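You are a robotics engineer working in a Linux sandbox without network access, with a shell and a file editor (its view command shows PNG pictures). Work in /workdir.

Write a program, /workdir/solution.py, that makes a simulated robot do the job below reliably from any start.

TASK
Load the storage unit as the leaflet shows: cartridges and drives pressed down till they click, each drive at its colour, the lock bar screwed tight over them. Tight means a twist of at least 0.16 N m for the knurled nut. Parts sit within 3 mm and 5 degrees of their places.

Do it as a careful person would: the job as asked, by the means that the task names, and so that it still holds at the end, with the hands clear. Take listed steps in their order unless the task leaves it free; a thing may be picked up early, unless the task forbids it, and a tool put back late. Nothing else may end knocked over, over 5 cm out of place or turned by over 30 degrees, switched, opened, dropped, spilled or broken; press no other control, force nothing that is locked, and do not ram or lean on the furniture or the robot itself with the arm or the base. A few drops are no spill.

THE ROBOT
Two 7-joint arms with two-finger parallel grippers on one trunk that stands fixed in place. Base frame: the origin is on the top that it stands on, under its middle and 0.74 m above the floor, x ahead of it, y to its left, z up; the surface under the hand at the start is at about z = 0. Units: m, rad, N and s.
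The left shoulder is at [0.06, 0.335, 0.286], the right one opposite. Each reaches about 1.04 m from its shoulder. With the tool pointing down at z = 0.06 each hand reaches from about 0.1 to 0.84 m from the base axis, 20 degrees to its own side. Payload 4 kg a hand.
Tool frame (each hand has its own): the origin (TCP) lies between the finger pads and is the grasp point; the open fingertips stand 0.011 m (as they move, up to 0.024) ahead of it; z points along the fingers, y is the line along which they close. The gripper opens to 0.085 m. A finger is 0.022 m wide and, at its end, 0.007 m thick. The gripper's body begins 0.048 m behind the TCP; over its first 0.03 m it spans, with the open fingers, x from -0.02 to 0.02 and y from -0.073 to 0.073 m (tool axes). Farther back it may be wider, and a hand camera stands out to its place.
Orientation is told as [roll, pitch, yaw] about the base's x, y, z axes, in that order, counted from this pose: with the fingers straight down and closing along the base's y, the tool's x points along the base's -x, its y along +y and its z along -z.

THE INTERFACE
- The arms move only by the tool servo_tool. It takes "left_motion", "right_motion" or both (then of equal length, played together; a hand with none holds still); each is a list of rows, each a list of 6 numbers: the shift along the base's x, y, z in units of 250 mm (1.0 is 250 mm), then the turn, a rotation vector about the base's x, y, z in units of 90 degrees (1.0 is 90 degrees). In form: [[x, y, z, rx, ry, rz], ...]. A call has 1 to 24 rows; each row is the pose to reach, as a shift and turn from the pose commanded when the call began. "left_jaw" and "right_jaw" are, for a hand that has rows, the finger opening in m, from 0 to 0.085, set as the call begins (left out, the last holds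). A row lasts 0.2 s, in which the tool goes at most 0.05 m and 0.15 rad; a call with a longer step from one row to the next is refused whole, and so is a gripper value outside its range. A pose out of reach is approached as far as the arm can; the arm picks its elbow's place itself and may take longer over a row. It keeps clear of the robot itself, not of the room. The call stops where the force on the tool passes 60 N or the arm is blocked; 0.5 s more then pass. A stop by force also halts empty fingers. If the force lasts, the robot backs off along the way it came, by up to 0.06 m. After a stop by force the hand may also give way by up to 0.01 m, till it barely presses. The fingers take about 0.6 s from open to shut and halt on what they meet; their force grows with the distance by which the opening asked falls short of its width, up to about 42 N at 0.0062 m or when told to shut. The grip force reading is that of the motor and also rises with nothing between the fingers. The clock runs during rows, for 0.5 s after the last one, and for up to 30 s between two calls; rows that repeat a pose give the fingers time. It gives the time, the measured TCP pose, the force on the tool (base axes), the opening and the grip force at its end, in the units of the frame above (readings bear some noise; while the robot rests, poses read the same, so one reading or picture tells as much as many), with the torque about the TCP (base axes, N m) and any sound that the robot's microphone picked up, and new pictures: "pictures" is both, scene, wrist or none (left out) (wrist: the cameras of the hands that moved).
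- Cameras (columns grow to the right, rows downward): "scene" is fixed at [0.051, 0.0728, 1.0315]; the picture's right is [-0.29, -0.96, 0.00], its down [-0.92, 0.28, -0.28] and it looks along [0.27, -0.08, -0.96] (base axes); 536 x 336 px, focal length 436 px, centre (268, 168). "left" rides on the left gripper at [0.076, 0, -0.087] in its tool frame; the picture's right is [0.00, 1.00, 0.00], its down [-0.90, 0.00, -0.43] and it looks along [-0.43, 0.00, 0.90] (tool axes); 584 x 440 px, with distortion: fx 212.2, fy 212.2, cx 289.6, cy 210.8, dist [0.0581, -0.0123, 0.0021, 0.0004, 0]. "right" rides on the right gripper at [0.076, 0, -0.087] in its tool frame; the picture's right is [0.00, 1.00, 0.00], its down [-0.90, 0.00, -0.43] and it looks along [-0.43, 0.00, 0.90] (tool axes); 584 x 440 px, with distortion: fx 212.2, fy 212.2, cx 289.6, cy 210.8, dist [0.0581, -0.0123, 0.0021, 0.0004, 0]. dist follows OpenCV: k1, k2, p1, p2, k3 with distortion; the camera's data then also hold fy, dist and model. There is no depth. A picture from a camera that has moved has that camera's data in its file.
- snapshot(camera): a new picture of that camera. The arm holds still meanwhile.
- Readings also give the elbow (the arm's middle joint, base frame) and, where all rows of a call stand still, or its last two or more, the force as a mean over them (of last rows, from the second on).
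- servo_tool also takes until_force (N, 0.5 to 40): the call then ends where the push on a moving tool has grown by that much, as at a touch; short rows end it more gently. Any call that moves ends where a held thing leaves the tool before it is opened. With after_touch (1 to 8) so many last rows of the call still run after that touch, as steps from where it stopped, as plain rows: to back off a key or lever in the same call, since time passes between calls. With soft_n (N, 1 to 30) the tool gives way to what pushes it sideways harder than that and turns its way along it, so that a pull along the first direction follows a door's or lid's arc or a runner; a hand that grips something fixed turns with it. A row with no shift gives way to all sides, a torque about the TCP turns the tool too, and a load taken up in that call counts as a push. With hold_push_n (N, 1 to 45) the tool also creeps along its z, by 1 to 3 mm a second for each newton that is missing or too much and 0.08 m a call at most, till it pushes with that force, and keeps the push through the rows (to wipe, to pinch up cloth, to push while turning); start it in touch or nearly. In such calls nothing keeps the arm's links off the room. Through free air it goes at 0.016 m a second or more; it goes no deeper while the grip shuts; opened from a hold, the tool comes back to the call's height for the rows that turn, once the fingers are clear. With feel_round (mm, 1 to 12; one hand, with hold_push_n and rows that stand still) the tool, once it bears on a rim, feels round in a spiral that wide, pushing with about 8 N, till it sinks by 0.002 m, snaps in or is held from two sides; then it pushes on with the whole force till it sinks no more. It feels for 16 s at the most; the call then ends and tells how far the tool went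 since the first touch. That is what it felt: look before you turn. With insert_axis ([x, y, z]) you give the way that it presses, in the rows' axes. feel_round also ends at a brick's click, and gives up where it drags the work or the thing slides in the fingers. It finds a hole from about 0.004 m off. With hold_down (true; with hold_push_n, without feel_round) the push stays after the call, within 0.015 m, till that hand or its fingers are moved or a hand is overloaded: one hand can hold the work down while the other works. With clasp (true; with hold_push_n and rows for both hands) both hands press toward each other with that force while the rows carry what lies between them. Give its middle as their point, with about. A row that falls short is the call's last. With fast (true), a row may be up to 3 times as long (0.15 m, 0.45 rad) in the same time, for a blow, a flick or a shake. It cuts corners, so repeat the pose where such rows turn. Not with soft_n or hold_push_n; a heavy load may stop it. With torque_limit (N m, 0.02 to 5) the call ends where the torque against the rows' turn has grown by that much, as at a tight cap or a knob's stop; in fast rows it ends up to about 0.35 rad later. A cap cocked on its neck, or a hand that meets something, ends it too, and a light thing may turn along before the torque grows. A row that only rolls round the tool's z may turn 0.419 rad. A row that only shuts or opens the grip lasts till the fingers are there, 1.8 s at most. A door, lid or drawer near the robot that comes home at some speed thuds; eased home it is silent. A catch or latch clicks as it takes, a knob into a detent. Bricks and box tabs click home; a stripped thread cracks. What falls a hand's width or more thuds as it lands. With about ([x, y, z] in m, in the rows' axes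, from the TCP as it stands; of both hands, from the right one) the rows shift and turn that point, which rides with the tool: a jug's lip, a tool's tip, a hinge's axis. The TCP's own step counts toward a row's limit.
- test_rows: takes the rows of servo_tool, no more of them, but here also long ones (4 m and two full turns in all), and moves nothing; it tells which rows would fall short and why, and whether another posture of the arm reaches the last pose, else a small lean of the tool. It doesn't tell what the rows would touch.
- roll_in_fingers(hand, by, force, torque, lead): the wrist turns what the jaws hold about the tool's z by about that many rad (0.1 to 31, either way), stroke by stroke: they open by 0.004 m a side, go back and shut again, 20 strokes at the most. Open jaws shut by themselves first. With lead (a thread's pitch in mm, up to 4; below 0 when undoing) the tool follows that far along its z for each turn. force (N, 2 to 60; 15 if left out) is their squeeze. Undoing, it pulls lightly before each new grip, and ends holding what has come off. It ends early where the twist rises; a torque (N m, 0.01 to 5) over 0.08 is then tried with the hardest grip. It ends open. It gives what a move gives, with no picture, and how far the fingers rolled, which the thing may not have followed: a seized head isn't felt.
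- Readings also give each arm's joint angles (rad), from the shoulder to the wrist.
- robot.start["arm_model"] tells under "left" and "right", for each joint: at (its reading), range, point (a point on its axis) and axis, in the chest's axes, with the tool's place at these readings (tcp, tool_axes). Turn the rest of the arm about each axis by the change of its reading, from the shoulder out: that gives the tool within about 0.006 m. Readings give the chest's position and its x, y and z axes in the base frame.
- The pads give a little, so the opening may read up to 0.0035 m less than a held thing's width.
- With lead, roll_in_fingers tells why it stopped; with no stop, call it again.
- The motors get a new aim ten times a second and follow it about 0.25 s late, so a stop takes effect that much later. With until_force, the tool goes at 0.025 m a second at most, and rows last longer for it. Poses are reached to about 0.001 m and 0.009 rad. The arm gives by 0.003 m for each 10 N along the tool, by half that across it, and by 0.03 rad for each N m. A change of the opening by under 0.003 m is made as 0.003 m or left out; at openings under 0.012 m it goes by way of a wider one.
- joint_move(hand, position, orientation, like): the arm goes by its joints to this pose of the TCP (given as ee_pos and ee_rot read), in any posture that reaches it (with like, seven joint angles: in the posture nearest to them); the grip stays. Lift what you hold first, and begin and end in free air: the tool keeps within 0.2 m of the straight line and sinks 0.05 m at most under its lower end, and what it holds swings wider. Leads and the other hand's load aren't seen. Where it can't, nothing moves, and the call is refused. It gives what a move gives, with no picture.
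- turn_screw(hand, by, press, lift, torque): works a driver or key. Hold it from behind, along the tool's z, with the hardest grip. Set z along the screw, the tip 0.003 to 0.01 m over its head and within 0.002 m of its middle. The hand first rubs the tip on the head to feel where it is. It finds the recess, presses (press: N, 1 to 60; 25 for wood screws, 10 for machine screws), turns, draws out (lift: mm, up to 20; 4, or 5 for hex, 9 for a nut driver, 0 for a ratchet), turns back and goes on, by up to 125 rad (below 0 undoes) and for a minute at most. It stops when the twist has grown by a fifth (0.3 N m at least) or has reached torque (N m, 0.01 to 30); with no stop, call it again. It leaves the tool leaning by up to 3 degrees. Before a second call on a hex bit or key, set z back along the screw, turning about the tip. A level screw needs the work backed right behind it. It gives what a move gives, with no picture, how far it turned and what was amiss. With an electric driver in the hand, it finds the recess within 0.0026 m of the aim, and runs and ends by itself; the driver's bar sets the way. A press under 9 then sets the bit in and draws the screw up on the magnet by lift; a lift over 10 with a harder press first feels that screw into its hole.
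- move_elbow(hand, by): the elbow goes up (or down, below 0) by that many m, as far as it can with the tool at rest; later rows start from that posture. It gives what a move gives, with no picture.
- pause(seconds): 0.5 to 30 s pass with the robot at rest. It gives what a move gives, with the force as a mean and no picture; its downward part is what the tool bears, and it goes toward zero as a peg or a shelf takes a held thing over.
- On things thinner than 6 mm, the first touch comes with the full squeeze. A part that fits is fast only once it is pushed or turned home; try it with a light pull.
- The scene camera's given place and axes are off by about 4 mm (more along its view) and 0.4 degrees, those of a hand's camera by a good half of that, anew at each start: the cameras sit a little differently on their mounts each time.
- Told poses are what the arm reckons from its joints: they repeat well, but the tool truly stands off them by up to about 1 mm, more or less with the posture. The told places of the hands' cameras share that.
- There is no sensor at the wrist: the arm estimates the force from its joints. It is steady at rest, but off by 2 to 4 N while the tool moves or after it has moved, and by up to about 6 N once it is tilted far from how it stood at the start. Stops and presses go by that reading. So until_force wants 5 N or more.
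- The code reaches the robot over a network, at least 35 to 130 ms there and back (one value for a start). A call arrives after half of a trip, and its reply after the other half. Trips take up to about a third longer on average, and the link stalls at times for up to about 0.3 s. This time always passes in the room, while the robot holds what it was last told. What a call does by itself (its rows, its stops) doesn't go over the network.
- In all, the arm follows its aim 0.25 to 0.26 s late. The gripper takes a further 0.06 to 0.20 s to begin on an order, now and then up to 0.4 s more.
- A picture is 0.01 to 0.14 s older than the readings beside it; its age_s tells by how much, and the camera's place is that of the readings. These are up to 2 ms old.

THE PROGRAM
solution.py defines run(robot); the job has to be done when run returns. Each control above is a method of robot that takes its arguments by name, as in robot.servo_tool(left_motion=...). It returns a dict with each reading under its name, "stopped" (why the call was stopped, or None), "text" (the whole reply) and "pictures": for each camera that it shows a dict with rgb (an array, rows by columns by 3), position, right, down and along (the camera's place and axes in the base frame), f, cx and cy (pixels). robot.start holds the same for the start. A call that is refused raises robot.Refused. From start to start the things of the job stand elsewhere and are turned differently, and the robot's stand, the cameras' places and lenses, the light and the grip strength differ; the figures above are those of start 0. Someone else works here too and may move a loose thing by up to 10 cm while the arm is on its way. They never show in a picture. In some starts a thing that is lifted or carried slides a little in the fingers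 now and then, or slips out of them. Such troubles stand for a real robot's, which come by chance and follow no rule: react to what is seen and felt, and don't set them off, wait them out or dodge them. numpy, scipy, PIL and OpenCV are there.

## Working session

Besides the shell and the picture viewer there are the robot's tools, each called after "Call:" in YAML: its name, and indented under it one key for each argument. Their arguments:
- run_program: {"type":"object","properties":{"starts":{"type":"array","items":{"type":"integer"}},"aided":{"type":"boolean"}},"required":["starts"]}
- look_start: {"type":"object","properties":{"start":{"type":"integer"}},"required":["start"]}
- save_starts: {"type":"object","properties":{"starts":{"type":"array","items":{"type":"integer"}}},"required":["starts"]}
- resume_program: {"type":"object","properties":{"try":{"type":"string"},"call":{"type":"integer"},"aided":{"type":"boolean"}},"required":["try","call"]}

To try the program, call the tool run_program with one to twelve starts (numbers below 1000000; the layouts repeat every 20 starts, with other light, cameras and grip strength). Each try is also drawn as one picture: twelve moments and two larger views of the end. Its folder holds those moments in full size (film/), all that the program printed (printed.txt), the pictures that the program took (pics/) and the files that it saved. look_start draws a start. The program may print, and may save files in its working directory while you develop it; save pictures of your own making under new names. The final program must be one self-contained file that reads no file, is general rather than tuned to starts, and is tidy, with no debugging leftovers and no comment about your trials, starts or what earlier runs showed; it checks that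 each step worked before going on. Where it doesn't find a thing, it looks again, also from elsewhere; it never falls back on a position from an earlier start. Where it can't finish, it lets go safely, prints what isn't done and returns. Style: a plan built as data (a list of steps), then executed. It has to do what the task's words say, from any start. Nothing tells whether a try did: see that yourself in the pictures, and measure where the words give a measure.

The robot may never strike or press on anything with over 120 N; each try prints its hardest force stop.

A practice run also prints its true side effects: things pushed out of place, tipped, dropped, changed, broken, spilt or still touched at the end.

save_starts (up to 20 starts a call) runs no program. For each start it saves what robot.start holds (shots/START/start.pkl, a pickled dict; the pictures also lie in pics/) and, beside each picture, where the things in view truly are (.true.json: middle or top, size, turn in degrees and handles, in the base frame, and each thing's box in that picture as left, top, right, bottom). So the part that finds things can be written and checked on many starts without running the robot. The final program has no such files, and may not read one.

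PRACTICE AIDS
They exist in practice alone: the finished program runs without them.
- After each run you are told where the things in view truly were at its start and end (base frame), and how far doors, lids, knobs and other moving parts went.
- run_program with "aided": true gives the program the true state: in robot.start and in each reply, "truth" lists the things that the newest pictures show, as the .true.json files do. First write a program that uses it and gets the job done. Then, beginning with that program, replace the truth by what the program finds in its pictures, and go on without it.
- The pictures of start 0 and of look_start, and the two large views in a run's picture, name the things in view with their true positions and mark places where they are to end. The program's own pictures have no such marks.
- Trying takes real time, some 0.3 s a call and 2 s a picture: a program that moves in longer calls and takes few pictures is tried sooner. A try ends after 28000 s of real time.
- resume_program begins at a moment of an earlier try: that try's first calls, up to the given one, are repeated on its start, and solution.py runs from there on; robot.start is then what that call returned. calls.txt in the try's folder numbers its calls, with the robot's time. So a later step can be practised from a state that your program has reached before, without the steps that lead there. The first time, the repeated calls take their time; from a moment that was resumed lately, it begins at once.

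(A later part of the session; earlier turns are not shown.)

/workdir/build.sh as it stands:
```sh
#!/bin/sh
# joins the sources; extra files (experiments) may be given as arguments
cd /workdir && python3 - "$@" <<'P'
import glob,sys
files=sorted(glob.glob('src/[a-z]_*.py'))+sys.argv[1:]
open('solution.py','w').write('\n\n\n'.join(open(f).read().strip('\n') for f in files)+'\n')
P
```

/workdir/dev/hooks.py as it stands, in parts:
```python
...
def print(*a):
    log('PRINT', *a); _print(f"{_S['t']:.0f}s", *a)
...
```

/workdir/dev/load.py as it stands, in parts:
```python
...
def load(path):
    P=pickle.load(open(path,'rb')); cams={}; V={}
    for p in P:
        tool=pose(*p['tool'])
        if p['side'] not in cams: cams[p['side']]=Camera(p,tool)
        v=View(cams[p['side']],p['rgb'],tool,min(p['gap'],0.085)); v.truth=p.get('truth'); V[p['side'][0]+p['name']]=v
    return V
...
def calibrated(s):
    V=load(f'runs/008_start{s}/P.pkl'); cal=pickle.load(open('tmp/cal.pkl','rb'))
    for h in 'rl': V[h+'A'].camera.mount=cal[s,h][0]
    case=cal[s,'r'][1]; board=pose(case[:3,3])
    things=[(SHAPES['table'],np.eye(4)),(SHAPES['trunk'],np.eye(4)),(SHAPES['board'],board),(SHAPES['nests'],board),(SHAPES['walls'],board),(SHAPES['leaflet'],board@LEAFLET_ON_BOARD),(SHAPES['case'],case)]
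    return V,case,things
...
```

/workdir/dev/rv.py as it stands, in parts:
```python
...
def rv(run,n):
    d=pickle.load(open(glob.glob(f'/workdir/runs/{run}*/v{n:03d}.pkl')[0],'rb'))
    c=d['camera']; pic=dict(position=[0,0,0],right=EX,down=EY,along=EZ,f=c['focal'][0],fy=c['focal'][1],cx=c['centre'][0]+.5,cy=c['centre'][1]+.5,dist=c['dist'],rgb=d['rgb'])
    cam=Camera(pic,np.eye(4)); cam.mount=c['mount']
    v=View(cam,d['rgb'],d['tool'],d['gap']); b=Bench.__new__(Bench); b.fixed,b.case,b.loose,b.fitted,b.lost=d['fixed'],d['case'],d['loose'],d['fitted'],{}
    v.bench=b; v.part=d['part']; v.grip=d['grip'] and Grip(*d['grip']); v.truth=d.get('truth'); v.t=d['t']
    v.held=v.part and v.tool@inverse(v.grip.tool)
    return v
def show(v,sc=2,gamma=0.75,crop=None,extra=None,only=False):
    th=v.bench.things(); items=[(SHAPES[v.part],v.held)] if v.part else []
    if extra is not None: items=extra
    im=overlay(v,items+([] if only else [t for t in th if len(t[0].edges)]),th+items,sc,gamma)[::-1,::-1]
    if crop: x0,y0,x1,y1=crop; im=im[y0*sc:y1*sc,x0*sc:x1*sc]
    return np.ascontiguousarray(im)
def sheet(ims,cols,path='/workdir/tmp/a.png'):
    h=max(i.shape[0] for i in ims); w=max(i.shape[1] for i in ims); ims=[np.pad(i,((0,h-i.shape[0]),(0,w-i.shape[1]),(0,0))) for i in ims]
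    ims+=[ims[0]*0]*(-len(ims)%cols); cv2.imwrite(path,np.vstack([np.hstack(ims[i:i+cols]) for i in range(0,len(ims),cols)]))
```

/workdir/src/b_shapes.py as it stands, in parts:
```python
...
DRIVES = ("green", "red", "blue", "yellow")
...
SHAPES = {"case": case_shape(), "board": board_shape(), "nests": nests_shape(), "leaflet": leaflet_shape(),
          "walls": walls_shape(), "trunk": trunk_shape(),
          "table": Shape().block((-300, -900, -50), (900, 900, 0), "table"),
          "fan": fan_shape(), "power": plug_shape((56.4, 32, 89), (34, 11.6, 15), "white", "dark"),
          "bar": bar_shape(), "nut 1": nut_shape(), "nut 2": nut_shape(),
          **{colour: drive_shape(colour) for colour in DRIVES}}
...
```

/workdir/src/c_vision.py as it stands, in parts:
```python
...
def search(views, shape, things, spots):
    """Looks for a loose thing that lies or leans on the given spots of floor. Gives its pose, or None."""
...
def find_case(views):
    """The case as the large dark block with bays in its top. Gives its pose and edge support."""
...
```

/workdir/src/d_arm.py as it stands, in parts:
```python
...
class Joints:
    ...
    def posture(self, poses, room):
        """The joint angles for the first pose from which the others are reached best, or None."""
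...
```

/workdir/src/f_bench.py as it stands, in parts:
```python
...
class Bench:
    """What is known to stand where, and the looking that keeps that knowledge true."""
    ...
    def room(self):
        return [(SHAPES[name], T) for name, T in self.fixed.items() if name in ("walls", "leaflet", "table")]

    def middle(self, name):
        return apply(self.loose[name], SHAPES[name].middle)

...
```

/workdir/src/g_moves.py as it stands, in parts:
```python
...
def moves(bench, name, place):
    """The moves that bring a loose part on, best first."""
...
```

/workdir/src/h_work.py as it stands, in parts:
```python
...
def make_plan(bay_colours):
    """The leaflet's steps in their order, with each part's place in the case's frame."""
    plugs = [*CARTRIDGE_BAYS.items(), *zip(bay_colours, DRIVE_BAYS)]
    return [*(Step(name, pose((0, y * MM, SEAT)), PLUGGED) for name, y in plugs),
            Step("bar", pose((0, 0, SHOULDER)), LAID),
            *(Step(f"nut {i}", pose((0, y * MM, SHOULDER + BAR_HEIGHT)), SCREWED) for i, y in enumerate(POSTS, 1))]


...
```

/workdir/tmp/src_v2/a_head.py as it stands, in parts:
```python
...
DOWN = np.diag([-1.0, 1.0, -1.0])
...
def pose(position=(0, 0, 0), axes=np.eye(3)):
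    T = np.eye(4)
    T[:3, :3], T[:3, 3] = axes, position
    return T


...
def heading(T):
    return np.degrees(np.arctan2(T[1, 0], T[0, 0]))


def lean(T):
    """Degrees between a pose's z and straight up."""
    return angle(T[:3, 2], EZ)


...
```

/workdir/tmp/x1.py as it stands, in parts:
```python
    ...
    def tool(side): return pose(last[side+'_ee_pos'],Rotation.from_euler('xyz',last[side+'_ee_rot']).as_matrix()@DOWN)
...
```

```bash
cd /workdir && time python3 tmp/t13.py 32,26,35 2>&1 | cut -c1-260; cat tmp/t21.py | head -30
```

```text
32 power | r n1 (1, -60) m2.12 tilt30/60 yaw6/60 h0.12 2.5s to [  60. -380.] lean0 | r n1 (0, 0) m2.23 tilt0/0 yaw-120/-90 h0.25 0.9s
32 fan | r n1 (1, -60) m1.97 tilt30/60 yaw100/60 h0.12 2.7s to [ 120. -380.] lean0 | r n1 (0, 0) m2.23 tilt0/0 yaw-120/-90 h0.28 1.2s
32 green | l n1 (0, 0) m2.21 tilt0/0 yaw90/90 h0.28 0.8s
32 red | l n1 (0, 0) m2.29 tilt0/0 yaw90/90 h0.28 0.9s
32 blue | l n1 (0, 0) m2.29 tilt0/0 yaw90/90 h0.28 0.8s
32 yellow | l n1 (0, 0) m2.21 tilt0/0 yaw90/90 h0.28 1.0s
32 bar | l n1 (0, 0) m1.83 tilt0/0 yaw90/90 h0.21 0.1s
32 nut 1 | l n1 (12, 0) m1.69 tilt0/0 yaw90/90 h0.20 0.7s
32 nut 2 | l n3 (0, 45) m1.34 tilt45/45 yaw0/90 h0.21 4.3s
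26 power | r n2 (1, -60) m2.25 tilt30/60 yaw5/30 h0.12 2.9s to [  60. -380.] lean0 | r n1 (0, 0) m2.23 tilt0/0 yaw-150/-90 h0.25 0.8s
26 fan | r n1 (0, 105) m2.27 tilt15/15 yaw-43/-90 h0.14 2.7s to [ 100. -432.] lean90 | r n1 (1, -45) m2.26 tilt45/45 yaw90/-120 h0.11 2.2s to [ 100. -380.] lean0 | r n1 (1, 0) m2.23 tilt0/0 yaw-120/-90 h0.28 0.9s
26 green | r n1 (1, 0) m2.21 tilt0/0 yaw-90/-90 h0.28 0.6s
26 red | r n1 (1, 0) m2.29 tilt0/0 yaw-90/-90 h0.28 0.7s
26 blue | r n1 (1, 0) m2.29 tilt0/0 yaw-90/-90 h0.28 0.8s
26 yellow | r n1 (1, 0) m2.21 tilt0/0 yaw-90/-90 h0.28 0.9s
26 bar | r n1 (1, 45) m1.63 tilt45/45 yaw-90/-90 h0.21 1.8s
26 nut 1 | r n1 (13, 0) m1.57 tilt0/0 yaw-90/-90 h0.21 0.4s
26 nut 2 | r n1 (13, 0) m1.61 tilt0/0 yaw-90/-90 h0.21 0.5s
35 power | r n1 (1, -60) m2.12 tilt30/60 yaw-4/30 h0.12 3.8s to [  40. -380.] lean0 | r n1 (0, 0) m2.23 tilt0/0 yaw-150/-90 h0.25 0.8s
35 fan | r n1 (1, 0) m2.23 tilt0/0 yaw-37/-90 h0.28 1.1s
35 green | r n1 (1, 0) m2.21 tilt0/0 yaw-90/-90 h0.28 0.7s
35 red | r n1 (1, 0) m2.29 tilt0/0 yaw-90/-90 h0.28 0.8s
35 blue | r n1 (1, 0) m2.29 tilt0/0 yaw-90/-90 h0.28 0.9s
35 yellow | r n1 (1, 0) m2.21 tilt0/0 yaw-90/-90 h0.28 1.0s
35 bar | r n1 (1, 30) m1.64 tilt30/30 yaw-90/-90 h0.21 1.8s
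35 nut 1 | r n1 (13, 0) m1.62 tilt0/0 yaw-90/-90 h0.21 0.4s
35 nut 2 | r n2 (23, 15) m1.50 tilt15/15 yaw-15/-105 h0.21 5.4s
exec(open('/workdir/dev/rv.py').read())
RUNS=['010_start23','011_start20','011_start25','011_start28','011_start32']
def tr(v,key):
    t=[t for t in (v.truth['things'] if isinstance(v.truth,dict) else v.truth) if key in t['name']]
    return t[0] if t else None
R={}
for run in RUNS:
    for n in range(16,len(glob.glob(f'runs/{run}/v*.pkl'))+1):
        v=rv(run,n); c=tr(v,'case'); b=v.bench
        if not c or abs(v.tool[1,3]-c['centre'][1])>0.11 or abs(v.tool[0,3]-c['centre'][0])>0.03: continue
        held=[(SHAPES[v.part],v.held)] if v.part else []
        start=pose((c['centre'][0]+0.0007,c['centre'][1]-0.001,0),b.case[:3,:3]); side=np.sign(v.eye[1,3]-v.tool[1,3])
        whole=SHAPES['case'].joined([(SHAPES[k],T[:3,3]) for k,T in b.fitted.items()])
        for key,sh,th,sl in (('old',SHAPES['case'],b.things('case'),8),('old1',SHAPES['case'],b.things('case'),0.5),('whole',whole,b.things('case',*b.fitted),8),('whole1',whole,b.things('case',*b.fitted),1)):
            T,sup=fit([v],sh,start,th+held,np.array([sl*MM,sl*MM,.3*MM,1e-5,1e-5,.15]))
            R.setdefault((key,min(len(b.fitted)//3,2)),[]).append([(T[0,3]-c['centre'][0])*1e3,side*(T[1,3]-c['centre'][1])*1e3,T[2,3]*1e3,heading(T),sup])
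for k in sorted(R): E=np.array(R[k]); print(k,len(E),E.mean(0).round(2),E.std(0).round(2),'max',np.abs(E[:,:2]).max(0).round(1),'min sup',E[:,4].min().round(2))
real	0m49.703s
user	0m47.193s
sys	0m0.896s
```

```bash
cd /workdir && cat > tmp/t24.py <<'E'
exec(open('dev/rv.py').read())
class R: pass
def full(v,start):
    r=R(); r.start=pickle.load(open(f'shots/{start%20}/start.pkl','rb')); b=Bench(r)
    b.fixed,b.case,b.loose,b.fitted=v.bench.fixed,v.bench.case,dict(v.bench.loose),v.bench.fitted
    return b
def plan(b,name,show=3):
    step=[s for s in make_plan(DRIVES) if s.part==name][0]
    t0=time.time(); n=0; ok=0
    for m in moves(b,name,step.place):
        n+=1
        if m.arm.joints.posture(m.poses,b.room()) is not None:
            T=b.loose[name]; ok+=1
            print(f'{name} {m.arm.side[0]} n{n} direct={m.direct} {m.grip.kind} m{m.grip.merit:.2f} tilt{180-lean(T@m.grip.tool):.0f}/{180-lean(m.goal@m.grip.tool):.0f} yaw{heading(T@m.grip.tool@pose(axes=DOWN)):.0f}/{heading(m.goal@m.grip.tool@pose(axes=DOWN)):.0f} goal {m.goal[:3,3]} lean {lean(m.goal):.0f} {time.time()-t0:.1f}s')
            if ok>=show: return
    if not ok: print(name,'NONE',n,time.time()-t0)
if __name__=='__main__':
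    vs=[rv('012_start52',n) for n in (63,64,65)]
    b=full(vs[-1],52)
    print(b.loose.keys(), b.fitted.keys())
    name=[n for n in ('nut 1','nut 2') if n not in b.fitted][0]
    b.search(name,vs,np.array([0.139,0.272,0]),0.1); print(b.middle(name),lean(b.loose[name]))
    plan(b,name)
    V,case,things=calibrated(20); t0=time.time(); c,s=find_case([V['rA']]); print(c[:3,3],case[:3,3],s,time.time()-t0)
E
python3 tmp/t24.py
```

```text
dict_keys(['nut 2']) dict_keys(['power', 'fan', 'green', 'red', 'blue', 'yellow', 'bar', 'nut 1'])
[0.138 0.273 0.005] 8.026120596978865
nut 2 NONE 0 7.924230337142944
[ 0.356 -0.029 -0.   ] [ 0.356 -0.029 -0.   ] 0.989409984871407 3.097533941268921
```

```bash
cd /workdir && cat tmp/t23.py; tail -40 runs/012_start52/log.txt | cut -c1-220
```

```text
exec(open('/workdir/dev/rv.py').read())
def tr(v,key): return [t for t in (v.truth['things'] if isinstance(v.truth,dict) else v.truth) if key in t['name']]
def test(run,ns,name,p=None,r=0.3):
    V=[rv(run,n) for n in ns]; b=V[-1].bench; b.arms=[]; t=min(tr(V[-1],name.split()[0]),key=lambda t:t['centre'][2]); t0=time.time()
    ok=b.search(name,V,np.array(t['centre'])*(1,1,0),r)
    print(run,ns,name,'true',t['centre'],t['tilt'],'found',ok and (b.middle(name).round(3),round(lean(b.loose[name]))),f'{time.time()-t0:.0f}s',end=' ')
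    if ok: s=refine(V,SHAPES[name],b.loose[name],b.things(name)); print(round(s.support,2),s.flat,round(lean(s.pose)),end='')
    print(flush=True); return V
if __name__=='__main__':
    test('012_start42',[46,47,48],'green'); test('012_start42',[49,50,51],'green')
    for ns in ([62,63],[64,65],[65],[66,67],[71,72]): test('012_start52',ns,'nut 2')
    for ns in ([32,33],[33],[34,35],[35],[36,37]): test('012_start51',ns,'fan')
    test('011_start25',[48,49,50],'blue')
932s c408 p67 PRINT nut 2: it slipped out of the fingers
956s c420 p70 case [0.945 -0.155 -0.143] -0.186 0.432 0.758
956s c420 p70 in place nut 2 [-0.038 -0.170 -0.319] 0.019 0.173
972s c428 p72 search nut 2 [[0.137 0.273 0.007] 0.000]
972s c428 p72 refresh nut 2 2 [-0.001 -0.041 -0.000] 0.000 0.606 0.726 True
972s c428 p72 PRINT nut 2: there is no way to take it as it lies
1009s c440 p75 case [-0.009 -0.179 -0.195] -0.382 0.456 0.741
1009s c440 p75 in place nut 2 [-0.208 -0.124 -0.844] 0.028 0.159
1025s c448 p77 search nut 2 [[0.138 0.273 0.007] 0.000]
1025s c448 p77 refresh nut 2 2 [-0.005 -0.015 -0.000] 0.000 0.649 0.838 True
1025s c448 p77 PRINT nut 2: there is no way to take it as it lies
1061s c460 p80 case [0.034 0.089 0.332] -0.050 0.421 0.768
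1061s c460 p80 in place nut 2 [0.050 -0.078 5.7] 0.008 0.172
1077s c468 p82 search nut 2 [[0.138 0.273 0.009] 35.3]
1077s c468 p82 refresh nut 2 2 [0.050 -0.052 0.051] 35.8 0.940 0.932 False
1077s c468 p82 PRINT nut 2: there is no way to take it as it lies
1112s c480 p85 case [-0.139 -0.048 0.036] -0.014 0.356 0.777
1112s c480 p85 in place nut 2 [0.008 -0.070 6.0] 0.007 0.188
1128s c488 p87 search nut 2 [[0.138 0.273 0.007] 0.000]
1128s c488 p87 refresh nut 2 2 [-0.006 -0.011 0.000] 0.000 0.647 0.844 True
1128s c488 p87 PRINT nut 2: there is no way to take it as it lies
1162s c500 p90 case [-0.048 0.011 -0.108] -0.121 0.423 0.766
1162s c500 p90 in place nut 2 [0.087 -0.198 0.135] 0.007 0.168
1178s c508 p92 search nut 2 [[0.138 0.273 0.009] 34.5]
1178s c508 p92 refresh nut 2 2 [-0.014 0.087 0.064] 35.3 0.928 0.886 False
1197s c510 p92 move nut 2 left [via [0.422 0.411 0.018] 90.0] [16 90] 1.1 0.038 [-12.0 20.8 13.7] lift 0.372
1199s c513 p94 refresh nut 2 2 [0.000 0.000 0.000] 35.3 0.000 0.859 False
1199s c513 p94 search nut 2 [[0.137 0.274 0.007] 0.000]
1199s c513 p94 PRINT nut 2: there is no way to take it as it lies
1227s c524 p97 case [0.110 0.056 -0.152] -0.274 0.457 0.751
1227s c524 p97 in place power [-0.078 -0.068 0.439] 0.100 0.737
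1227s c524 p97 in place fan [-0.076 -0.014 0.070] 0.114 0.760
1227s c524 p97 in place green [0.055 0.222 -0.798] 0.153 0.632
1227s c524 p97 in place red [0.061 0.164 -1.1] 0.252 0.696
1227s c524 p97 in place blue [0.149 -0.082 -0.528] 0.171 0.684
1227s c524 p97 in place yellow [-0.024 -0.297 0.547] 0.073 0.737
1227s c524 p97 in place bar [-0.105 -0.372 -0.060] 0.211 0.866
1227s c524 p97 in place nut 1 [-0.040 0.378 -0.450] 0.034 0.873
1240s c526 p97 PRINT Not done: nut 2
1240s c526 p97 cpu 162.3
```

```bash
cd /workdir && cat > tmp/t25.py <<'E'
__name__='x'
exec(open('tmp/t24.py').read())
for ns in ([62,63],[64,65],[71,72],[76,77]):
    vs=[rv('012_start52',n) for n in ns]
    b=full(vs[-1],52); name='nut 2'
    b.search(name,vs,np.array([0.139,0.272,0]),0.1); print(ns,b.middle(name),lean(b.loose[name]), b.loose[name][:3,2])
    plan(b,name)
print(b.fixed['board'][:3,3], b.case[:3,3])
sheet([show(v,3,crop=(150,100,450,350),extra=[(SHAPES[name],b.loose[name])]) for v in vs],2)
E
python3 tmp/t25.py
```

```text
[62, 63] [0.14  0.272 0.012] 35.26016351620272 [-0.576  0.032  0.817]
nut 2 l n3 direct=False (23, 75) m1.44 tilt42/50 yaw-9/60 goal [0.424 0.327 0.009] lean 25 8.1s
nut 2 l n4 direct=False (23, 75) m1.44 tilt42/50 yaw-9/90 goal [0.403 0.247 0.009] lean 25 8.3s
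nut 2 l n6 direct=False (23, 75) m1.44 tilt42/50 yaw-9/60 goal [0.405 0.247 0.009] lean 25 8.5s
[64, 65] [0.14  0.274 0.012] 37.524065076010494 [-0.608 -0.038  0.793]
nut 2 l n3 direct=False (8, 75) m1.32 tilt38/50 yaw1/60 goal [0.424 0.327 0.009] lean 25 6.7s
nut 2 l n4 direct=False (8, 75) m1.32 tilt38/50 yaw1/90 goal [0.403 0.247 0.009] lean 25 6.8s
nut 2 l n6 direct=False (8, 75) m1.32 tilt38/50 yaw1/60 goal [0.405 0.247 0.009] lean 25 7.0s
[71, 72] [0.139 0.273 0.011] 36.51730667330692 [-0.588 -0.09   0.804]
nut 2 l n3 direct=False (23, 60) m1.34 tilt30/60 yaw-5/60 goal [0.403 0.244 0.006] lean 0 8.5s
nut 2 l n6 direct=False (0, 75) m1.41 tilt39/50 yaw5/60 goal [0.424 0.327 0.009] lean 25 9.1s
nut 2 l n7 direct=False (0, 75) m1.41 tilt39/50 yaw5/90 goal [0.403 0.247 0.009] lean 25 9.2s
[76, 77] [0.139 0.273 0.011] 36.32728414432628 [-0.587 -0.08   0.806]
nut 2 l n3 direct=False (0, 75) m1.36 tilt41/50 yaw2/60 goal [0.424 0.327 0.009] lean 25 6.3s
nut 2 l n4 direct=False (0, 75) m1.36 tilt41/50 yaw2/90 goal [0.403 0.247 0.009] lean 25 6.4s
nut 2 l n6 direct=False (0, 75) m1.36 tilt41/50 yaw2/60 goal [0.405 0.247 0.009] lean 25 6.6s
[0.305 0.023 0.   ] [ 0.306  0.021 -0.   ]
```

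```bash
cd /workdir && cp -r src tmp/src_v3 && ./build.sh dev/hooks.py && python3 -c "import ast;ast.parse(open('solution.py').read())"; df -h /workdir | tail -1; du -sh runs
```

```text
/dev/vda        252G  3.4G   78G   5% /
2.0G	runs
```

Call:
run_program:
  starts: [72,66,75,73,74,76,62,60,63,65,68,71]
  aided: true

```text
start 72: the program ran to its end; ended at 1710 s after 721 calls; force stops 0; side effects: none; picture: runs/013_start72/film.png
truly, at the start (base frame, m): lock bar middle [0.23, -0.2, 0.02], turned -90.0 degrees; green drive caddy middle [0.305, 0.236, 0.064], turned -90.0 degrees; red drive caddy middle [0.305, 0.34, 0.064], turned -90.0 degrees; blue drive caddy middle [0.305, 0.184, 0.064], turned -90.0 degrees; yellow drive caddy middle [0.305, 0.288, 0.064], turned -90.0 degrees; fan cartridge middle [0.418, -0.15, 0.019], turned 92.0 degrees; power cartridge middle [0.331, -0.309, 0.022], turned 15.0 degrees; knurled nut middle [0.151, 0.096, 0.013], turned 138.0 degrees; knurled nut middle [0.14, 0.272, 0.011], turned -123.0 degrees; storage case middle [0.305, 0.02, 0.078], turned -90.0 degrees; storage unit leaflet middle [0.58, 0.02, 0.133], turned -90.0 degrees; beige job board middle [0.305, 0.02, 0.008], turned -90.0 degrees
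truly, at the end (base frame, m): lock bar middle [0.305, 0.019, 0.138], turned -90.0 degrees; green drive caddy middle [0.305, 0.056, 0.074], turned -90.0 degrees; red drive caddy middle [0.305, 0.032, 0.074], turned -90.0 degrees; blue drive caddy middle [0.305, 0.008, 0.074], turned -90.0 degrees; yellow drive caddy middle [0.305, -0.016, 0.074], turned -90.0 degrees; fan cartridge middle [0.305, 0.112, 0.068], turned -90.0 degrees; power cartridge middle [0.305, -0.072, 0.068], turned -90.0 degrees; knurled nut middle [0.305, 0.08, 0.15], turned 110.0 degrees; knurled nut middle [0.305, -0.04, 0.15], turned -52.0 degrees
251s power: it slipped out of the fingers
383s power: it slipped out of the fingers
671s red: it slipped out of the fingers
1319s nut 2: it slipped out of the fingers
1710s Done: every part is in its place, latched and screwed tight.

start 66: the program ran to its end; ended at 1574 s after 664 calls; force stops 0; side effects: none; picture: runs/013_start66/film.png
truly, at the start (base frame, m): lock bar middle [0.23, -0.35, 0.02], turned -90.0 degrees; green drive caddy middle [0.305, 0.086, 0.064], turned -90.0 degrees; red drive caddy middle [0.305, 0.19, 0.064], turned -90.0 degrees; blue drive caddy middle [0.305, 0.034, 0.064], turned -90.0 degrees; yellow drive caddy middle [0.305, 0.138, 0.064], turned -90.0 degrees; fan cartridge middle [0.407, -0.254, 0.019], turned 113.0 degrees; power cartridge middle [0.374, -0.456, 0.022], turned 13.0 degrees; knurled nut middle [0.233, 0.083, 0.013], turned -130.0 degrees; knurled nut middle [0.137, 0.078, 0.01], turned 125.0 degrees; storage unit leaflet middle [0.58, -0.13, 0.133], turned -90.0 degrees; storage case middle [0.305, -0.13, 0.078], turned -90.0 degrees; beige job board middle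 [0.305, -0.13, 0.008], turned -90.0 degrees
truly, at the end (base frame, m): lock bar middle [0.304, -0.129, 0.138], turned -90.0 degrees; green drive caddy middle [0.305, -0.094, 0.074], turned -90.0 degrees; red drive caddy middle [0.305, -0.118, 0.074], turned -90.0 degrees; blue drive caddy middle [0.305, -0.142, 0.074], turned -90.0 degrees; yellow drive caddy middle [0.305, -0.166, 0.074], turned -90.0 degrees; fan cartridge middle [0.305, -0.038, 0.068], turned 90.0 degrees; power cartridge middle [0.305, -0.222, 0.068], turned -90.0 degrees; knurled nut middle [0.305, -0.07, 0.15], turned -168.0 degrees; knurled nut middle [0.305, -0.19, 0.15], turned 80.0 degrees; storage case middle [0.305, -0.13, 0.078], turned -90.0 degrees; storage unit leaflet middle [0.58, -0.13, 0.133], turned -90.0 degrees
382s fan: it slipped out of the fingers
522s fan: it slipped out of the fingers
1574s Done: every part is in its place, latched and screwed tight.

start 75: the program ran to its end; ended at 1291 s after 542 calls; force stops 0; side effects: none; picture: runs/013_start75/film.png
truly, at the start (base frame, m): lock bar middle [0.28, -0.35, 0.02], turned -90.0 degrees; green drive caddy middle [0.355, 0.086, 0.064], turned -90.0 degrees; red drive caddy middle [0.355, 0.19, 0.064], turned -90.0 degrees; blue drive caddy middle [0.355, 0.034, 0.064], turned -90.0 degrees; yellow drive caddy middle [0.355, 0.138, 0.064], turned -90.0 degrees; fan cartridge middle [0.446, -0.334, 0.058], turned 142.0 degrees; power cartridge middle [0.398, -0.458, 0.022], turned 6.0 degrees; knurled nut middle [0.19, -0.048, 0.011], turned 91.0 degrees; knurled nut middle [0.238, -0.273, 0.013], turned 163.0 degrees; storage unit leaflet middle [0.63, -0.13, 0.133], turned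 -90.0 degrees; storage case middle [0.355, -0.13, 0.078], turned -90.0 degrees; beige job board middle [0.355, -0.13, 0.008], turned -90.0 degrees
truly, at the end (base frame, m): lock bar middle [0.356, -0.13, 0.138], turned -90.0 degrees; green drive caddy middle [0.355, -0.094, 0.074], turned -90.0 degrees; red drive caddy middle [0.355, -0.118, 0.074], turned -90.0 degrees; blue drive caddy middle [0.355, -0.142, 0.074], turned -90.0 degrees; yellow drive caddy middle [0.355, -0.166, 0.074], turned -90.0 degrees; fan cartridge middle [0.355, -0.038, 0.068], turned 90.0 degrees; power cartridge middle [0.355, -0.222, 0.068], turned -90.0 degrees; knurled nut middle [0.355, -0.07, 0.15], turned -8.0 degrees; knurled nut middle [0.355, -0.19, 0.15], turned 91.0 degrees; storage case middle [0.355, -0.13, 0.078], turned -90.0 degrees
527s yellow: it slipped out of the fingers
963s nut 2: it slipped out of the fingers
1291s Done: every part is in its place, latched and screwed tight.

start 73: the program ran to its end; ended at 1201 s after 488 calls; force stops 0; side effects: none; picture: runs/013_start73/film.png
truly, at the start (base frame, m): lock bar middle [0.28, -0.25, 0.02], turned -90.0 degrees; green drive caddy middle [0.355, 0.186, 0.064], turned -90.0 degrees; red drive caddy middle [0.355, 0.29, 0.064], turned -90.0 degrees; blue drive caddy middle [0.355, 0.134, 0.064], turned -90.0 degrees; yellow drive caddy middle [0.355, 0.238, 0.064], turned -90.0 degrees; fan cartridge middle [0.455, -0.1, 0.019], turned 69.0 degrees; power cartridge middle [0.39, -0.3, 0.058], turned -90.0 degrees; knurled nut middle [0.261, 0.133, 0.013], turned -142.0 degrees; knurled nut middle [0.121, 0.111, 0.007], turned -14.0 degrees; storage unit leaflet middle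 [0.63, -0.03, 0.133], turned -90.0 degrees; storage case middle [0.355, -0.03, 0.078], turned -90.0 degrees; beige job board middle [0.355, -0.03, 0.008], turned -90.0 degrees
truly, at the end (base frame, m): lock bar middle [0.355, -0.029, 0.138], turned -90.0 degrees; green drive caddy middle [0.355, 0.006, 0.074], turned -90.0 degrees; red drive caddy middle [0.355, -0.018, 0.074], turned -90.0 degrees; blue drive caddy middle [0.355, -0.042, 0.074], turned -90.0 degrees; yellow drive caddy middle [0.355, -0.066, 0.074], turned -90.0 degrees; fan cartridge middle [0.355, 0.062, 0.068], turned -90.0 degrees; power cartridge middle [0.355, -0.122, 0.068], turned -90.0 degrees; knurled nut middle [0.355, 0.03, 0.15], turned -173.0 degrees; knurled nut middle [0.355, -0.09, 0.15], turned -96.0 degrees
1201s Done: every part is in its place, latched and screwed tight.

start 74: the program ran to its end; ended at 1246 s after 506 calls; force stops 0; side effects: none; picture: runs/013_start74/film.png
truly, at the start (base frame, m): lock bar middle [0.28, -0.3, 0.02], turned -90.0 degrees; green drive caddy middle [0.355, 0.136, 0.064], turned -90.0 degrees; red drive caddy middle [0.355, 0.24, 0.064], turned -90.0 degrees; blue drive caddy middle [0.355, 0.084, 0.064], turned -90.0 degrees; yellow drive caddy middle [0.355, 0.188, 0.064], turned -90.0 degrees; fan cartridge middle [0.357, -0.225, 0.058], turned 88.0 degrees; power cartridge middle [0.455, -0.328, 0.022], turned -134.0 degrees; knurled nut middle [0.122, -0.089, 0.007], turned 110.0 degrees; knurled nut middle [0.18, 0.055, 0.007], turned -45.0 degrees; storage unit leaflet middle [0.63, -0.08, 0.133], turned -90.0 degrees; storage case middle [0.355, -0.08, 0.078], turned -90.0 degrees; beige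 job board middle [0.355, -0.08, 0.008], turned -90.0 degrees
truly, at the end (base frame, m): lock bar middle [0.355, -0.08, 0.138], turned -90.0 degrees; green drive caddy middle [0.355, -0.044, 0.074], turned -90.0 degrees; red drive caddy middle [0.355, -0.068, 0.074], turned -90.0 degrees; blue drive caddy middle [0.355, -0.092, 0.074], turned -90.0 degrees; yellow drive caddy middle [0.355, -0.116, 0.074], turned -90.0 degrees; fan cartridge middle [0.355, 0.012, 0.068], turned 90.0 degrees; power cartridge middle [0.355, -0.172, 0.068], turned 90.0 degrees; knurled nut middle [0.355, -0.02, 0.15], turned 79.0 degrees; knurled nut middle [0.355, -0.14, 0.15], turned -119.0 degrees; storage case middle [0.355, -0.08, 0.078], turned -90.0 degrees
1246s Done: every part is in its place, latched and screwed tight.

start 76: the program ran to its end; ended at 1170 s after 486 calls; force stops 0; side effects: none; picture: runs/013_start76/film.png
truly, at the start (base frame, m): lock bar middle [0.23, -0.3, 0.02], turned -90.0 degrees; green drive caddy middle [0.305, 0.136, 0.064], turned -90.0 degrees; red drive caddy middle [0.305, 0.24, 0.064], turned -90.0 degrees; blue drive caddy middle [0.305, 0.084, 0.064], turned -90.0 degrees; yellow drive caddy middle [0.305, 0.188, 0.064], turned -90.0 degrees; fan cartridge middle [0.404, -0.197, 0.02], turned 53.0 degrees; power cartridge middle [0.34, -0.35, 0.058], turned -90.0 degrees; knurled nut middle [0.183, -0.007, 0.013], turned -97.0 degrees; knurled nut middle [0.154, 0.095, 0.013], turned -175.0 degrees; storage unit leaflet middle [0.582, -0.116, 0.133], turned -89.0 degrees; storage case middle [0.305, -0.08, 0.078], turned -90.0 degrees; beige job board middle [0.305, -0.08, 0.008], turned -90.0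 degrees
truly, at the end (base frame, m): lock bar middle [0.305, -0.079, 0.138], turned -90.0 degrees; green drive caddy middle [0.305, -0.044, 0.074], turned -90.0 degrees; red drive caddy middle [0.305, -0.068, 0.074], turned -90.0 degrees; blue drive caddy middle [0.305, -0.092, 0.074], turned -90.0 degrees; yellow drive caddy middle [0.305, -0.116, 0.074], turned -90.0 degrees; fan cartridge middle [0.305, 0.012, 0.068], turned 90.0 degrees; power cartridge middle [0.305, -0.172, 0.068], turned -90.0 degrees; knurled nut middle [0.305, -0.02, 0.15], turned -132.0 degrees; knurled nut middle [0.305, -0.14, 0.15], turned 144.0 degrees; storage unit leaflet middle [0.582, -0.116, 0.133], turned -89.0 degrees
1170s Done: every part is in its place, latched and screwed tight.

start 62: the program ran to its end; ended at 1242 s after 517 calls; force stops 0; side effects: none; picture: runs/013_start62/film.png
truly, at the start (base frame, m): lock bar middle [0.28, -0.25, 0.02], turned -90.0 degrees; green drive caddy middle [0.355, 0.186, 0.064], turned -90.0 degrees; red drive caddy middle [0.355, 0.29, 0.064], turned -90.0 degrees; blue drive caddy middle [0.355, 0.134, 0.064], turned -90.0 degrees; yellow drive caddy middle [0.355, 0.238, 0.064], turned -90.0 degrees; fan cartridge middle [0.466, -0.153, 0.019], turned 33.0 degrees; power cartridge middle [0.46, -0.308, 0.022], turned -79.0 degrees; knurled nut middle [0.233, -0.112, 0.013], turned -166.0 degrees; knurled nut middle [0.225, 0.03, 0.013], turned -109.0 degrees; storage case middle [0.355, -0.03, 0.078], turned -90.0 degrees; storage unit leaflet middle [0.63, -0.03, 0.133], turned -90.0 degrees; beige job board middle [0.355, -0.03, 0.008], turned -90.0 degrees
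truly, at the end (base frame, m): lock bar middle [0.355, -0.029, 0.138], turned -90.0 degrees; green drive caddy middle [0.355, 0.006, 0.074], turned -90.0 degrees; red drive caddy middle [0.355, -0.018, 0.074], turned -90.0 degrees; blue drive caddy middle [0.355, -0.042, 0.074], turned -90.0 degrees; yellow drive caddy middle [0.355, -0.066, 0.074], turned -90.0 degrees; fan cartridge middle [0.355, 0.062, 0.068], turned -90.0 degrees; power cartridge middle [0.355, -0.122, 0.068], turned 90.0 degrees; knurled nut middle [0.355, -0.09, 0.15], turned 170.0 degrees; knurled nut middle [0.355, 0.03, 0.15], turned -114.0 degrees
1241s Done: every part is in its place, latched and screwed tight.

start 60: the program ran to its end; ended at 1143 s after 488 calls; force stops 0; side effects: none; picture: runs/013_start60/film.png
truly, at the start (base frame, m): lock bar middle [0.28, -0.25, 0.02], turned -90.0 degrees; green drive caddy middle [0.355, 0.186, 0.064], turned -90.0 degrees; red drive caddy middle [0.355, 0.29, 0.064], turned -90.0 degrees; blue drive caddy middle [0.355, 0.134, 0.064], turned -90.0 degrees; yellow drive caddy middle [0.355, 0.238, 0.064], turned -90.0 degrees; fan cartridge middle [0.45, -0.128, 0.019], turned -77.0 degrees; power cartridge middle [0.458, -0.286, 0.022], turned -54.0 degrees; knurled nut middle [0.214, 0.111, 0.013], turned -146.0 degrees; storage case middle [0.355, -0.03, 0.078], turned -90.0 degrees; storage unit leaflet middle [0.63, -0.03, 0.133], turned -90.0 degrees; beige job board middle [0.355, -0.03, 0.008], turned -90.0 degrees
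truly, at the end (base frame, m): lock bar middle [0.355, -0.029, 0.138], turned -90.0 degrees; blue drive caddy middle [0.355, -0.042, 0.074], turned -90.0 degrees; yellow drive caddy middle [0.355, -0.066, 0.074], turned -90.0 degrees; fan cartridge middle [0.355, 0.062, 0.068], turned 90.0 degrees; power cartridge middle [0.355, -0.122, 0.068], turned 90.0 degrees
1142s Done: every part is in its place, latched and screwed tight.

start 63: the program ran to its end; ended at 1149 s after 465 calls; force stops 0; side effects: none; picture: runs/013_start63/film.png
truly, at the start (base frame, m): lock bar middle [0.28, -0.2, 0.02], turned -90.0 degrees; green drive caddy middle [0.355, 0.236, 0.064], turned -90.0 degrees; red drive caddy middle [0.355, 0.34, 0.064], turned -90.0 degrees; blue drive caddy middle [0.355, 0.184, 0.064], turned -90.0 degrees; yellow drive caddy middle [0.355, 0.288, 0.064], turned -90.0 degrees; fan cartridge middle [0.39, -0.16, 0.058], turned -90.0 degrees; power cartridge middle [0.334, -0.271, 0.058], turned 24.0 degrees; knurled nut middle [0.287, 0.169, 0.013], turned 155.0 degrees; knurled nut middle [0.284, 0.328, 0.013], turned -171.0 degrees; storage case middle [0.355, 0.02, 0.078], turned -90.0 degrees; beige job board middle [0.355, 0.02, 0.008], turned -90.0 degrees; storage unit leaflet middle [0.63, 0.02, 0.133], turned -90.0 degrees
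truly, at the end (base frame, m): lock bar middle [0.356, 0.021, 0.138], turned -90.0 degrees; green drive caddy middle [0.355, 0.056, 0.074], turned -90.0 degrees; red drive caddy middle [0.355, 0.032, 0.074], turned -90.0 degrees; blue drive caddy middle [0.355, 0.008, 0.074], turned -90.0 degrees; yellow drive caddy middle [0.355, -0.016, 0.074], turned -90.0 degrees; fan cartridge middle [0.355, 0.112, 0.068], turned -90.0 degrees; power cartridge middle [0.355, -0.072, 0.068], turned 90.0 degrees; knurled nut middle [0.355, 0.08, 0.15], turned -158.0 degrees; knurled nut middle [0.355, -0.04, 0.15], turned 172.0 degrees
1149s Done: every part is in its place, latched and screwed tight.

start 65: the program ran to its end; ended at 1389 s after 596 calls; force stops 0; side effects: none; picture: runs/013_start65/film.png
truly, at the start (base frame, m): lock bar middle [0.23, -0.3, 0.02], turned -90.0 degrees; green drive caddy middle [0.305, 0.136, 0.064], turned -90.0 degrees; red drive caddy middle [0.305, 0.24, 0.064], turned -90.0 degrees; blue drive caddy middle [0.305, 0.084, 0.064], turned -90.0 degrees; yellow drive caddy middle [0.305, 0.188, 0.064], turned -90.0 degrees; fan cartridge middle [0.398, -0.183, 0.019], turned -78.0 degrees; power cartridge middle [0.411, -0.326, 0.022], turned 78.0 degrees; knurled nut middle [0.135, 0.093, 0.009], turned 116.0 degrees; knurled nut middle [0.182, -0.142, 0.013], turned 178.0 degrees; storage unit leaflet middle [0.58, -0.08, 0.133], turned -90.0 degrees; storage case middle [0.305, -0.08, 0.078], turned -90.0 degrees; beige job board middle [0.305, -0.08, 0.008], turned -90.0 degrees
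truly, at the end (base frame, m): lock bar middle [0.305, -0.08, 0.138], turned -90.0 degrees; green drive caddy middle [0.305, -0.044, 0.074], turned -90.0 degrees; red drive caddy middle [0.305, -0.068, 0.074], turned -90.0 degrees; blue drive caddy middle [0.305, -0.092, 0.074], turned -90.0 degrees; yellow drive caddy middle [0.305, -0.116, 0.074], turned -90.0 degrees; fan cartridge middle [0.305, 0.012, 0.068], turned 90.0 degrees; power cartridge middle [0.305, -0.172, 0.068], turned -90.0 degrees; knurled nut middle [0.305, -0.14, 0.15], turned 76.0 degrees; knurled nut middle [0.305, -0.02, 0.15], turned 120.0 degrees
280s power: it slipped out of the fingers
387s power: the right hand was stopped on its way
1389s Done: every part is in its place, latched and screwed tight.

start 68: the program ran to its end; ended at 1236 s after 516 calls; force stops 0; side effects: none; picture: runs/013_start68/film.png
truly, at the start (base frame, m): lock bar middle [0.23, -0.35, 0.02], turned -90.0 degrees; green drive caddy middle [0.305, 0.086, 0.064], turned -90.0 degrees; red drive caddy middle [0.305, 0.19, 0.064], turned -90.0 degrees; blue drive caddy middle [0.305, 0.034, 0.064], turned -90.0 degrees; yellow drive caddy middle [0.305, 0.138, 0.064], turned -90.0 degrees; fan cartridge middle [0.399, -0.245, 0.02], turned 49.0 degrees; power cartridge middle [0.394, -0.45, 0.022], turned -141.0 degrees; knurled nut middle [0.189, 0.203, 0.013], turned -95.0 degrees; knurled nut middle [0.172, -0.047, 0.013], turned 106.0 degrees; storage unit leaflet middle [0.58, -0.13, 0.133], turned -90.0 degrees; storage case middle [0.305, -0.13, 0.078], turned -90.0 degrees; beige job board middle [0.305, -0.13, 0.008], turned -90.0 degrees
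truly, at the end (base frame, m): lock bar middle [0.305, -0.129, 0.138], turned -90.0 degrees; green drive caddy middle [0.305, -0.094, 0.074], turned -90.0 degrees; red drive caddy middle [0.305, -0.118, 0.074], turned -90.0 degrees; blue drive caddy middle [0.305, -0.142, 0.074], turned -90.0 degrees; yellow drive caddy middle [0.305, -0.166, 0.074], turned -90.0 degrees; fan cartridge middle [0.305, -0.038, 0.068], turned 90.0 degrees; power cartridge middle [0.305, -0.222, 0.068], turned 90.0 degrees; knurled nut middle [0.305, -0.19, 0.15], turned -132.0 degrees; knurled nut middle [0.305, -0.07, 0.15], turned 91.0 degrees; storage case middle [0.305, -0.13, 0.078], turned -90.0 degrees; storage unit leaflet middle [0.58, -0.13, 0.133], turned -90.0 degrees
843s nut 1: it isn't tight on the bar
1236s Done: every part is in its place, latched and screwed tight.

start 71: the program ran to its end; ended at 1307 s after 532 calls; force stops 0; side effects: none; picture: runs/013_start71/film.png
truly, at the start (base frame, m): lock bar middle [0.23, -0.3, 0.02], turned -90.0 degrees; green drive caddy middle [0.305, 0.136, 0.064], turned -90.0 degrees; red drive caddy middle [0.305, 0.24, 0.064], turned -90.0 degrees; blue drive caddy middle [0.305, 0.084, 0.064], turned -90.0 degrees; yellow drive caddy middle [0.305, 0.188, 0.064], turned -90.0 degrees; fan cartridge middle [0.414, -0.164, 0.019], turned 12.0 degrees; power cartridge middle [0.34, -0.35, 0.058], turned -90.0 degrees; knurled nut middle [0.133, -0.089, 0.007], turned -177.0 degrees; knurled nut middle [0.2, -0.001, 0.013], turned -38.0 degrees; storage unit leaflet middle [0.58, -0.08, 0.133], turned -90.0 degrees; storage case middle [0.305, -0.08, 0.078], turned -90.0 degrees; beige job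 board middle [0.305, -0.08, 0.008], turned -90.0 degrees
truly, at the end (base frame, m): lock bar middle [0.305, -0.079, 0.138], turned -90.0 degrees; green drive caddy middle [0.305, -0.044, 0.074], turned -90.0 degrees; red drive caddy middle [0.305, -0.068, 0.074], turned -90.0 degrees; blue drive caddy middle [0.305, -0.092, 0.074], turned -90.0 degrees; yellow drive caddy middle [0.305, -0.116, 0.074], turned -90.0 degrees; fan cartridge middle [0.305, 0.012, 0.068], turned -90.0 degrees; power cartridge middle [0.305, -0.172, 0.068], turned -90.0 degrees; knurled nut middle [0.305, -0.02, 0.15], turned 139.0 degrees; knurled nut middle [0.305, -0.14, 0.15], turned -87.0 degrees
320s fan: it slipped out of the fingers
1306s Done: every part is in its place, latched and screwed tight.
```

```bash
cd /workdir && awk '{t=$1+0} t>=700 && t<=1000' runs/013_start68/log.txt | cut -c1-260; echo; awk '{t=$1+0} t>=260 && t<=470' runs/013_start65/log.txt | cut -c1-260
```

```text
706s c382 p63 lowered [0.024 60.5 144.6] 
713s c388 p64 case [0.067 -0.167 -0.044] 0.447 0.199 0.746
781s c393 p64 roll 15.0 15.0 None [-0.175 0.251 -2.6] [1.5 0.380 0.937 2.0 -0.398 0.892 -1.2] [-0.150 0.130 0.270] 
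841s c394 p64 roll 13.3 13.3 None [-0.375 0.451 -4.5] [1.6 0.410 1.0 2.0 -0.447 0.901 -1.9] [-0.410 0.050 0.100] 
843s c395 p64 PRINT nut 1: it isn't tight on the bar
875s c407 p67 case [-0.079 -0.056 -0.119] 0.329 0.072 0.727
875s c407 p67 in place nut 1 [-0.081 0.076 1.4] 0.042 0.810
884s c411 p68 case [-0.285 0.322 -0.100] 0.229 0.076 0.800
934s c416 p68 roll 15.0 9.8 the twist at the wrist rose to the torque asked for [-0.140 0.284 -2.0] [1.6 0.422 1.0 2.0 -0.450 0.942 -1.4] [0.000 -0.160 0.050] 
945s c417 p68 roll 15.0 0.035 the twist at the wrist rose to the torque asked for [-0.140 0.184 -2.0] [1.6 0.422 1.0 2.0 -0.450 0.939 -1.5] [0.170 -0.190 0.230] 
954s c420 p68 move nut 2 right direct [13 0] 1.7 0.038 [0.000 0.000 27.0] lift 0.220
959s c423 p70 refresh nut 2 2 [0.052 -0.331 0.000] 0.000 0.849 0.947 True
964s c427 p70 reach False [-1.2 -0.018 -0.094]
965s c428 p70 gap 24.2 23.6
972s c432 p71 hold nut 2 [-0.594 -0.019 0.267] [-0.001 1.3 0.000] 0.844
972s c432 p71 case [-0.336 -0.361 0.354] 0.582 0.068 0.703
972s c432 p71 aim 35.1 1.0
975s c435 p72 hold nut 2 [0.295 0.015 -0.394] [0.003 -0.535 -0.000] 0.740
975s c435 p72 case [0.174 -0.289 0.378] 0.960 0.099 0.655
975s c435 p72 aim 1.1 0.596
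985s c440 p72 lowered [0.137 -59.8 146.0] 
992s c446 p73 case [-0.104 0.098 -0.009] 0.951 0.066 0.701

267s c88 p20 move power right direct [0 0] 2.2 0.070 [0.000 0.000 92.5] lift 0.248
270s c91 p22 refresh power 2 [0.074 0.177 0.004] 0.000 0.866 0.816 True
275s c93 p22 reach False [-0.131 -0.389 -0.674]
276s c94 p22 gap 55.9 56.4
280s c97 p22 STOP stopped in row 6 (right hand): the held thing left the tool; the commanded pose is now the measured one
280s c97 p22 HEARD thud
280s c97 p22 PRINT power: it slipped out of the fingers
303s c109 p25 case [0.136 0.010 -0.169] -0.172 -0.072 0.973
303s c109 p25 in place power [0.040 0.090 9.6] 0.105 0.303
321s c117 p27 search power [[0.434 -0.313 0.022] 90.0]
321s c117 p27 refresh fan 2 [-0.058 -0.396 0.000] 90.0 0.901 0.912 True
321s c117 p27 refresh bar 2 [-0.118 -0.036 -0.001] 0.000 0.976 0.991 True
321s c117 p27 refresh power 2 [0.000 0.003 0.000] 90.0 0.878 0.871 True
328s c119 p27 move power right [via [0.424 -0.512 0.022] 90.0] [0 90] 2.4 0.070 [0.000 14.1 54.0] lift 0.086
331s c122 p29 refresh fan 2 [0.309 -0.233 -0.001] 90.0 0.879 0.829 True
331s c122 p29 refresh power 2 [-0.256 -0.048 -0.000] 90.0 0.867 0.965 True
338s c126 p29 reach False [-0.728 -0.557 0.059]
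339s c127 p29 gap 55.9 56.4
343s c131 p30 hold power [0.032 -0.076 -1.7] [-0.008 -2.7 0.007] 0.805
348s c134 p30 set down [-0.406 -0.135 1.0]
366s c138 p30 move power right [via [0.424 -0.460 0.006] 0.000] [1 -60] 2.3 0.070 [0.000 16.9 59.7] lift 0.116
370s c141 p32 refresh power 2 [-0.388 2.3 0.004] 90.0 0.971 0.978 True
376s c145 p32 reach False [-0.408 -0.293 0.535]
377s c146 p32 gap 55.9 56.4
384s c150 p33 hold power [0.330 -0.002 -0.031] [0.008 1.5 -0.007] 0.909
387s c153 p33 PRINT power: the right hand was stopped on its way
392s c158 p34 hold power [1.2 -0.050 -3.4] [0.012 0.465 -0.031] 0.625
397s c162 p34 set down [-3.2 0.181 10.9]
430s c176 p37 case [-0.083 -0.018 0.136] -0.035 -0.124 0.960
437s c178 p37 move power right direct [0 0] 2.2 0.070 [0.000 0.000 92.5] lift 0.248
440s c181 p39 refresh power 2 [-2.9 -0.088 0.004] 0.000 0.894 0.797 True
446s c185 p39 reach False [-0.150 0.035 -0.674]
448s c186 p39 gap 55.9 56.4
454s c190 p40 hold power [0.411 0.006 0.834] [0.014 0.490 -0.010] 0.905
454s c190 p40 case [0.555 -0.279 -0.040] -0.076 -0.115 0.943
454s c190 p40 aim 60.4 0.310
459s c195 p41 hold power [0.218 -0.031 -0.104] [0.003 0.136 -0.006] 0.892
459s c195 p41 case [-0.346 0.457 0.096] 0.020 -0.092 0.951
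459s c195 p41 aim 0.856 0.076
465s c199 p41 lowered [-0.107 -92.0 30.8] thud
```

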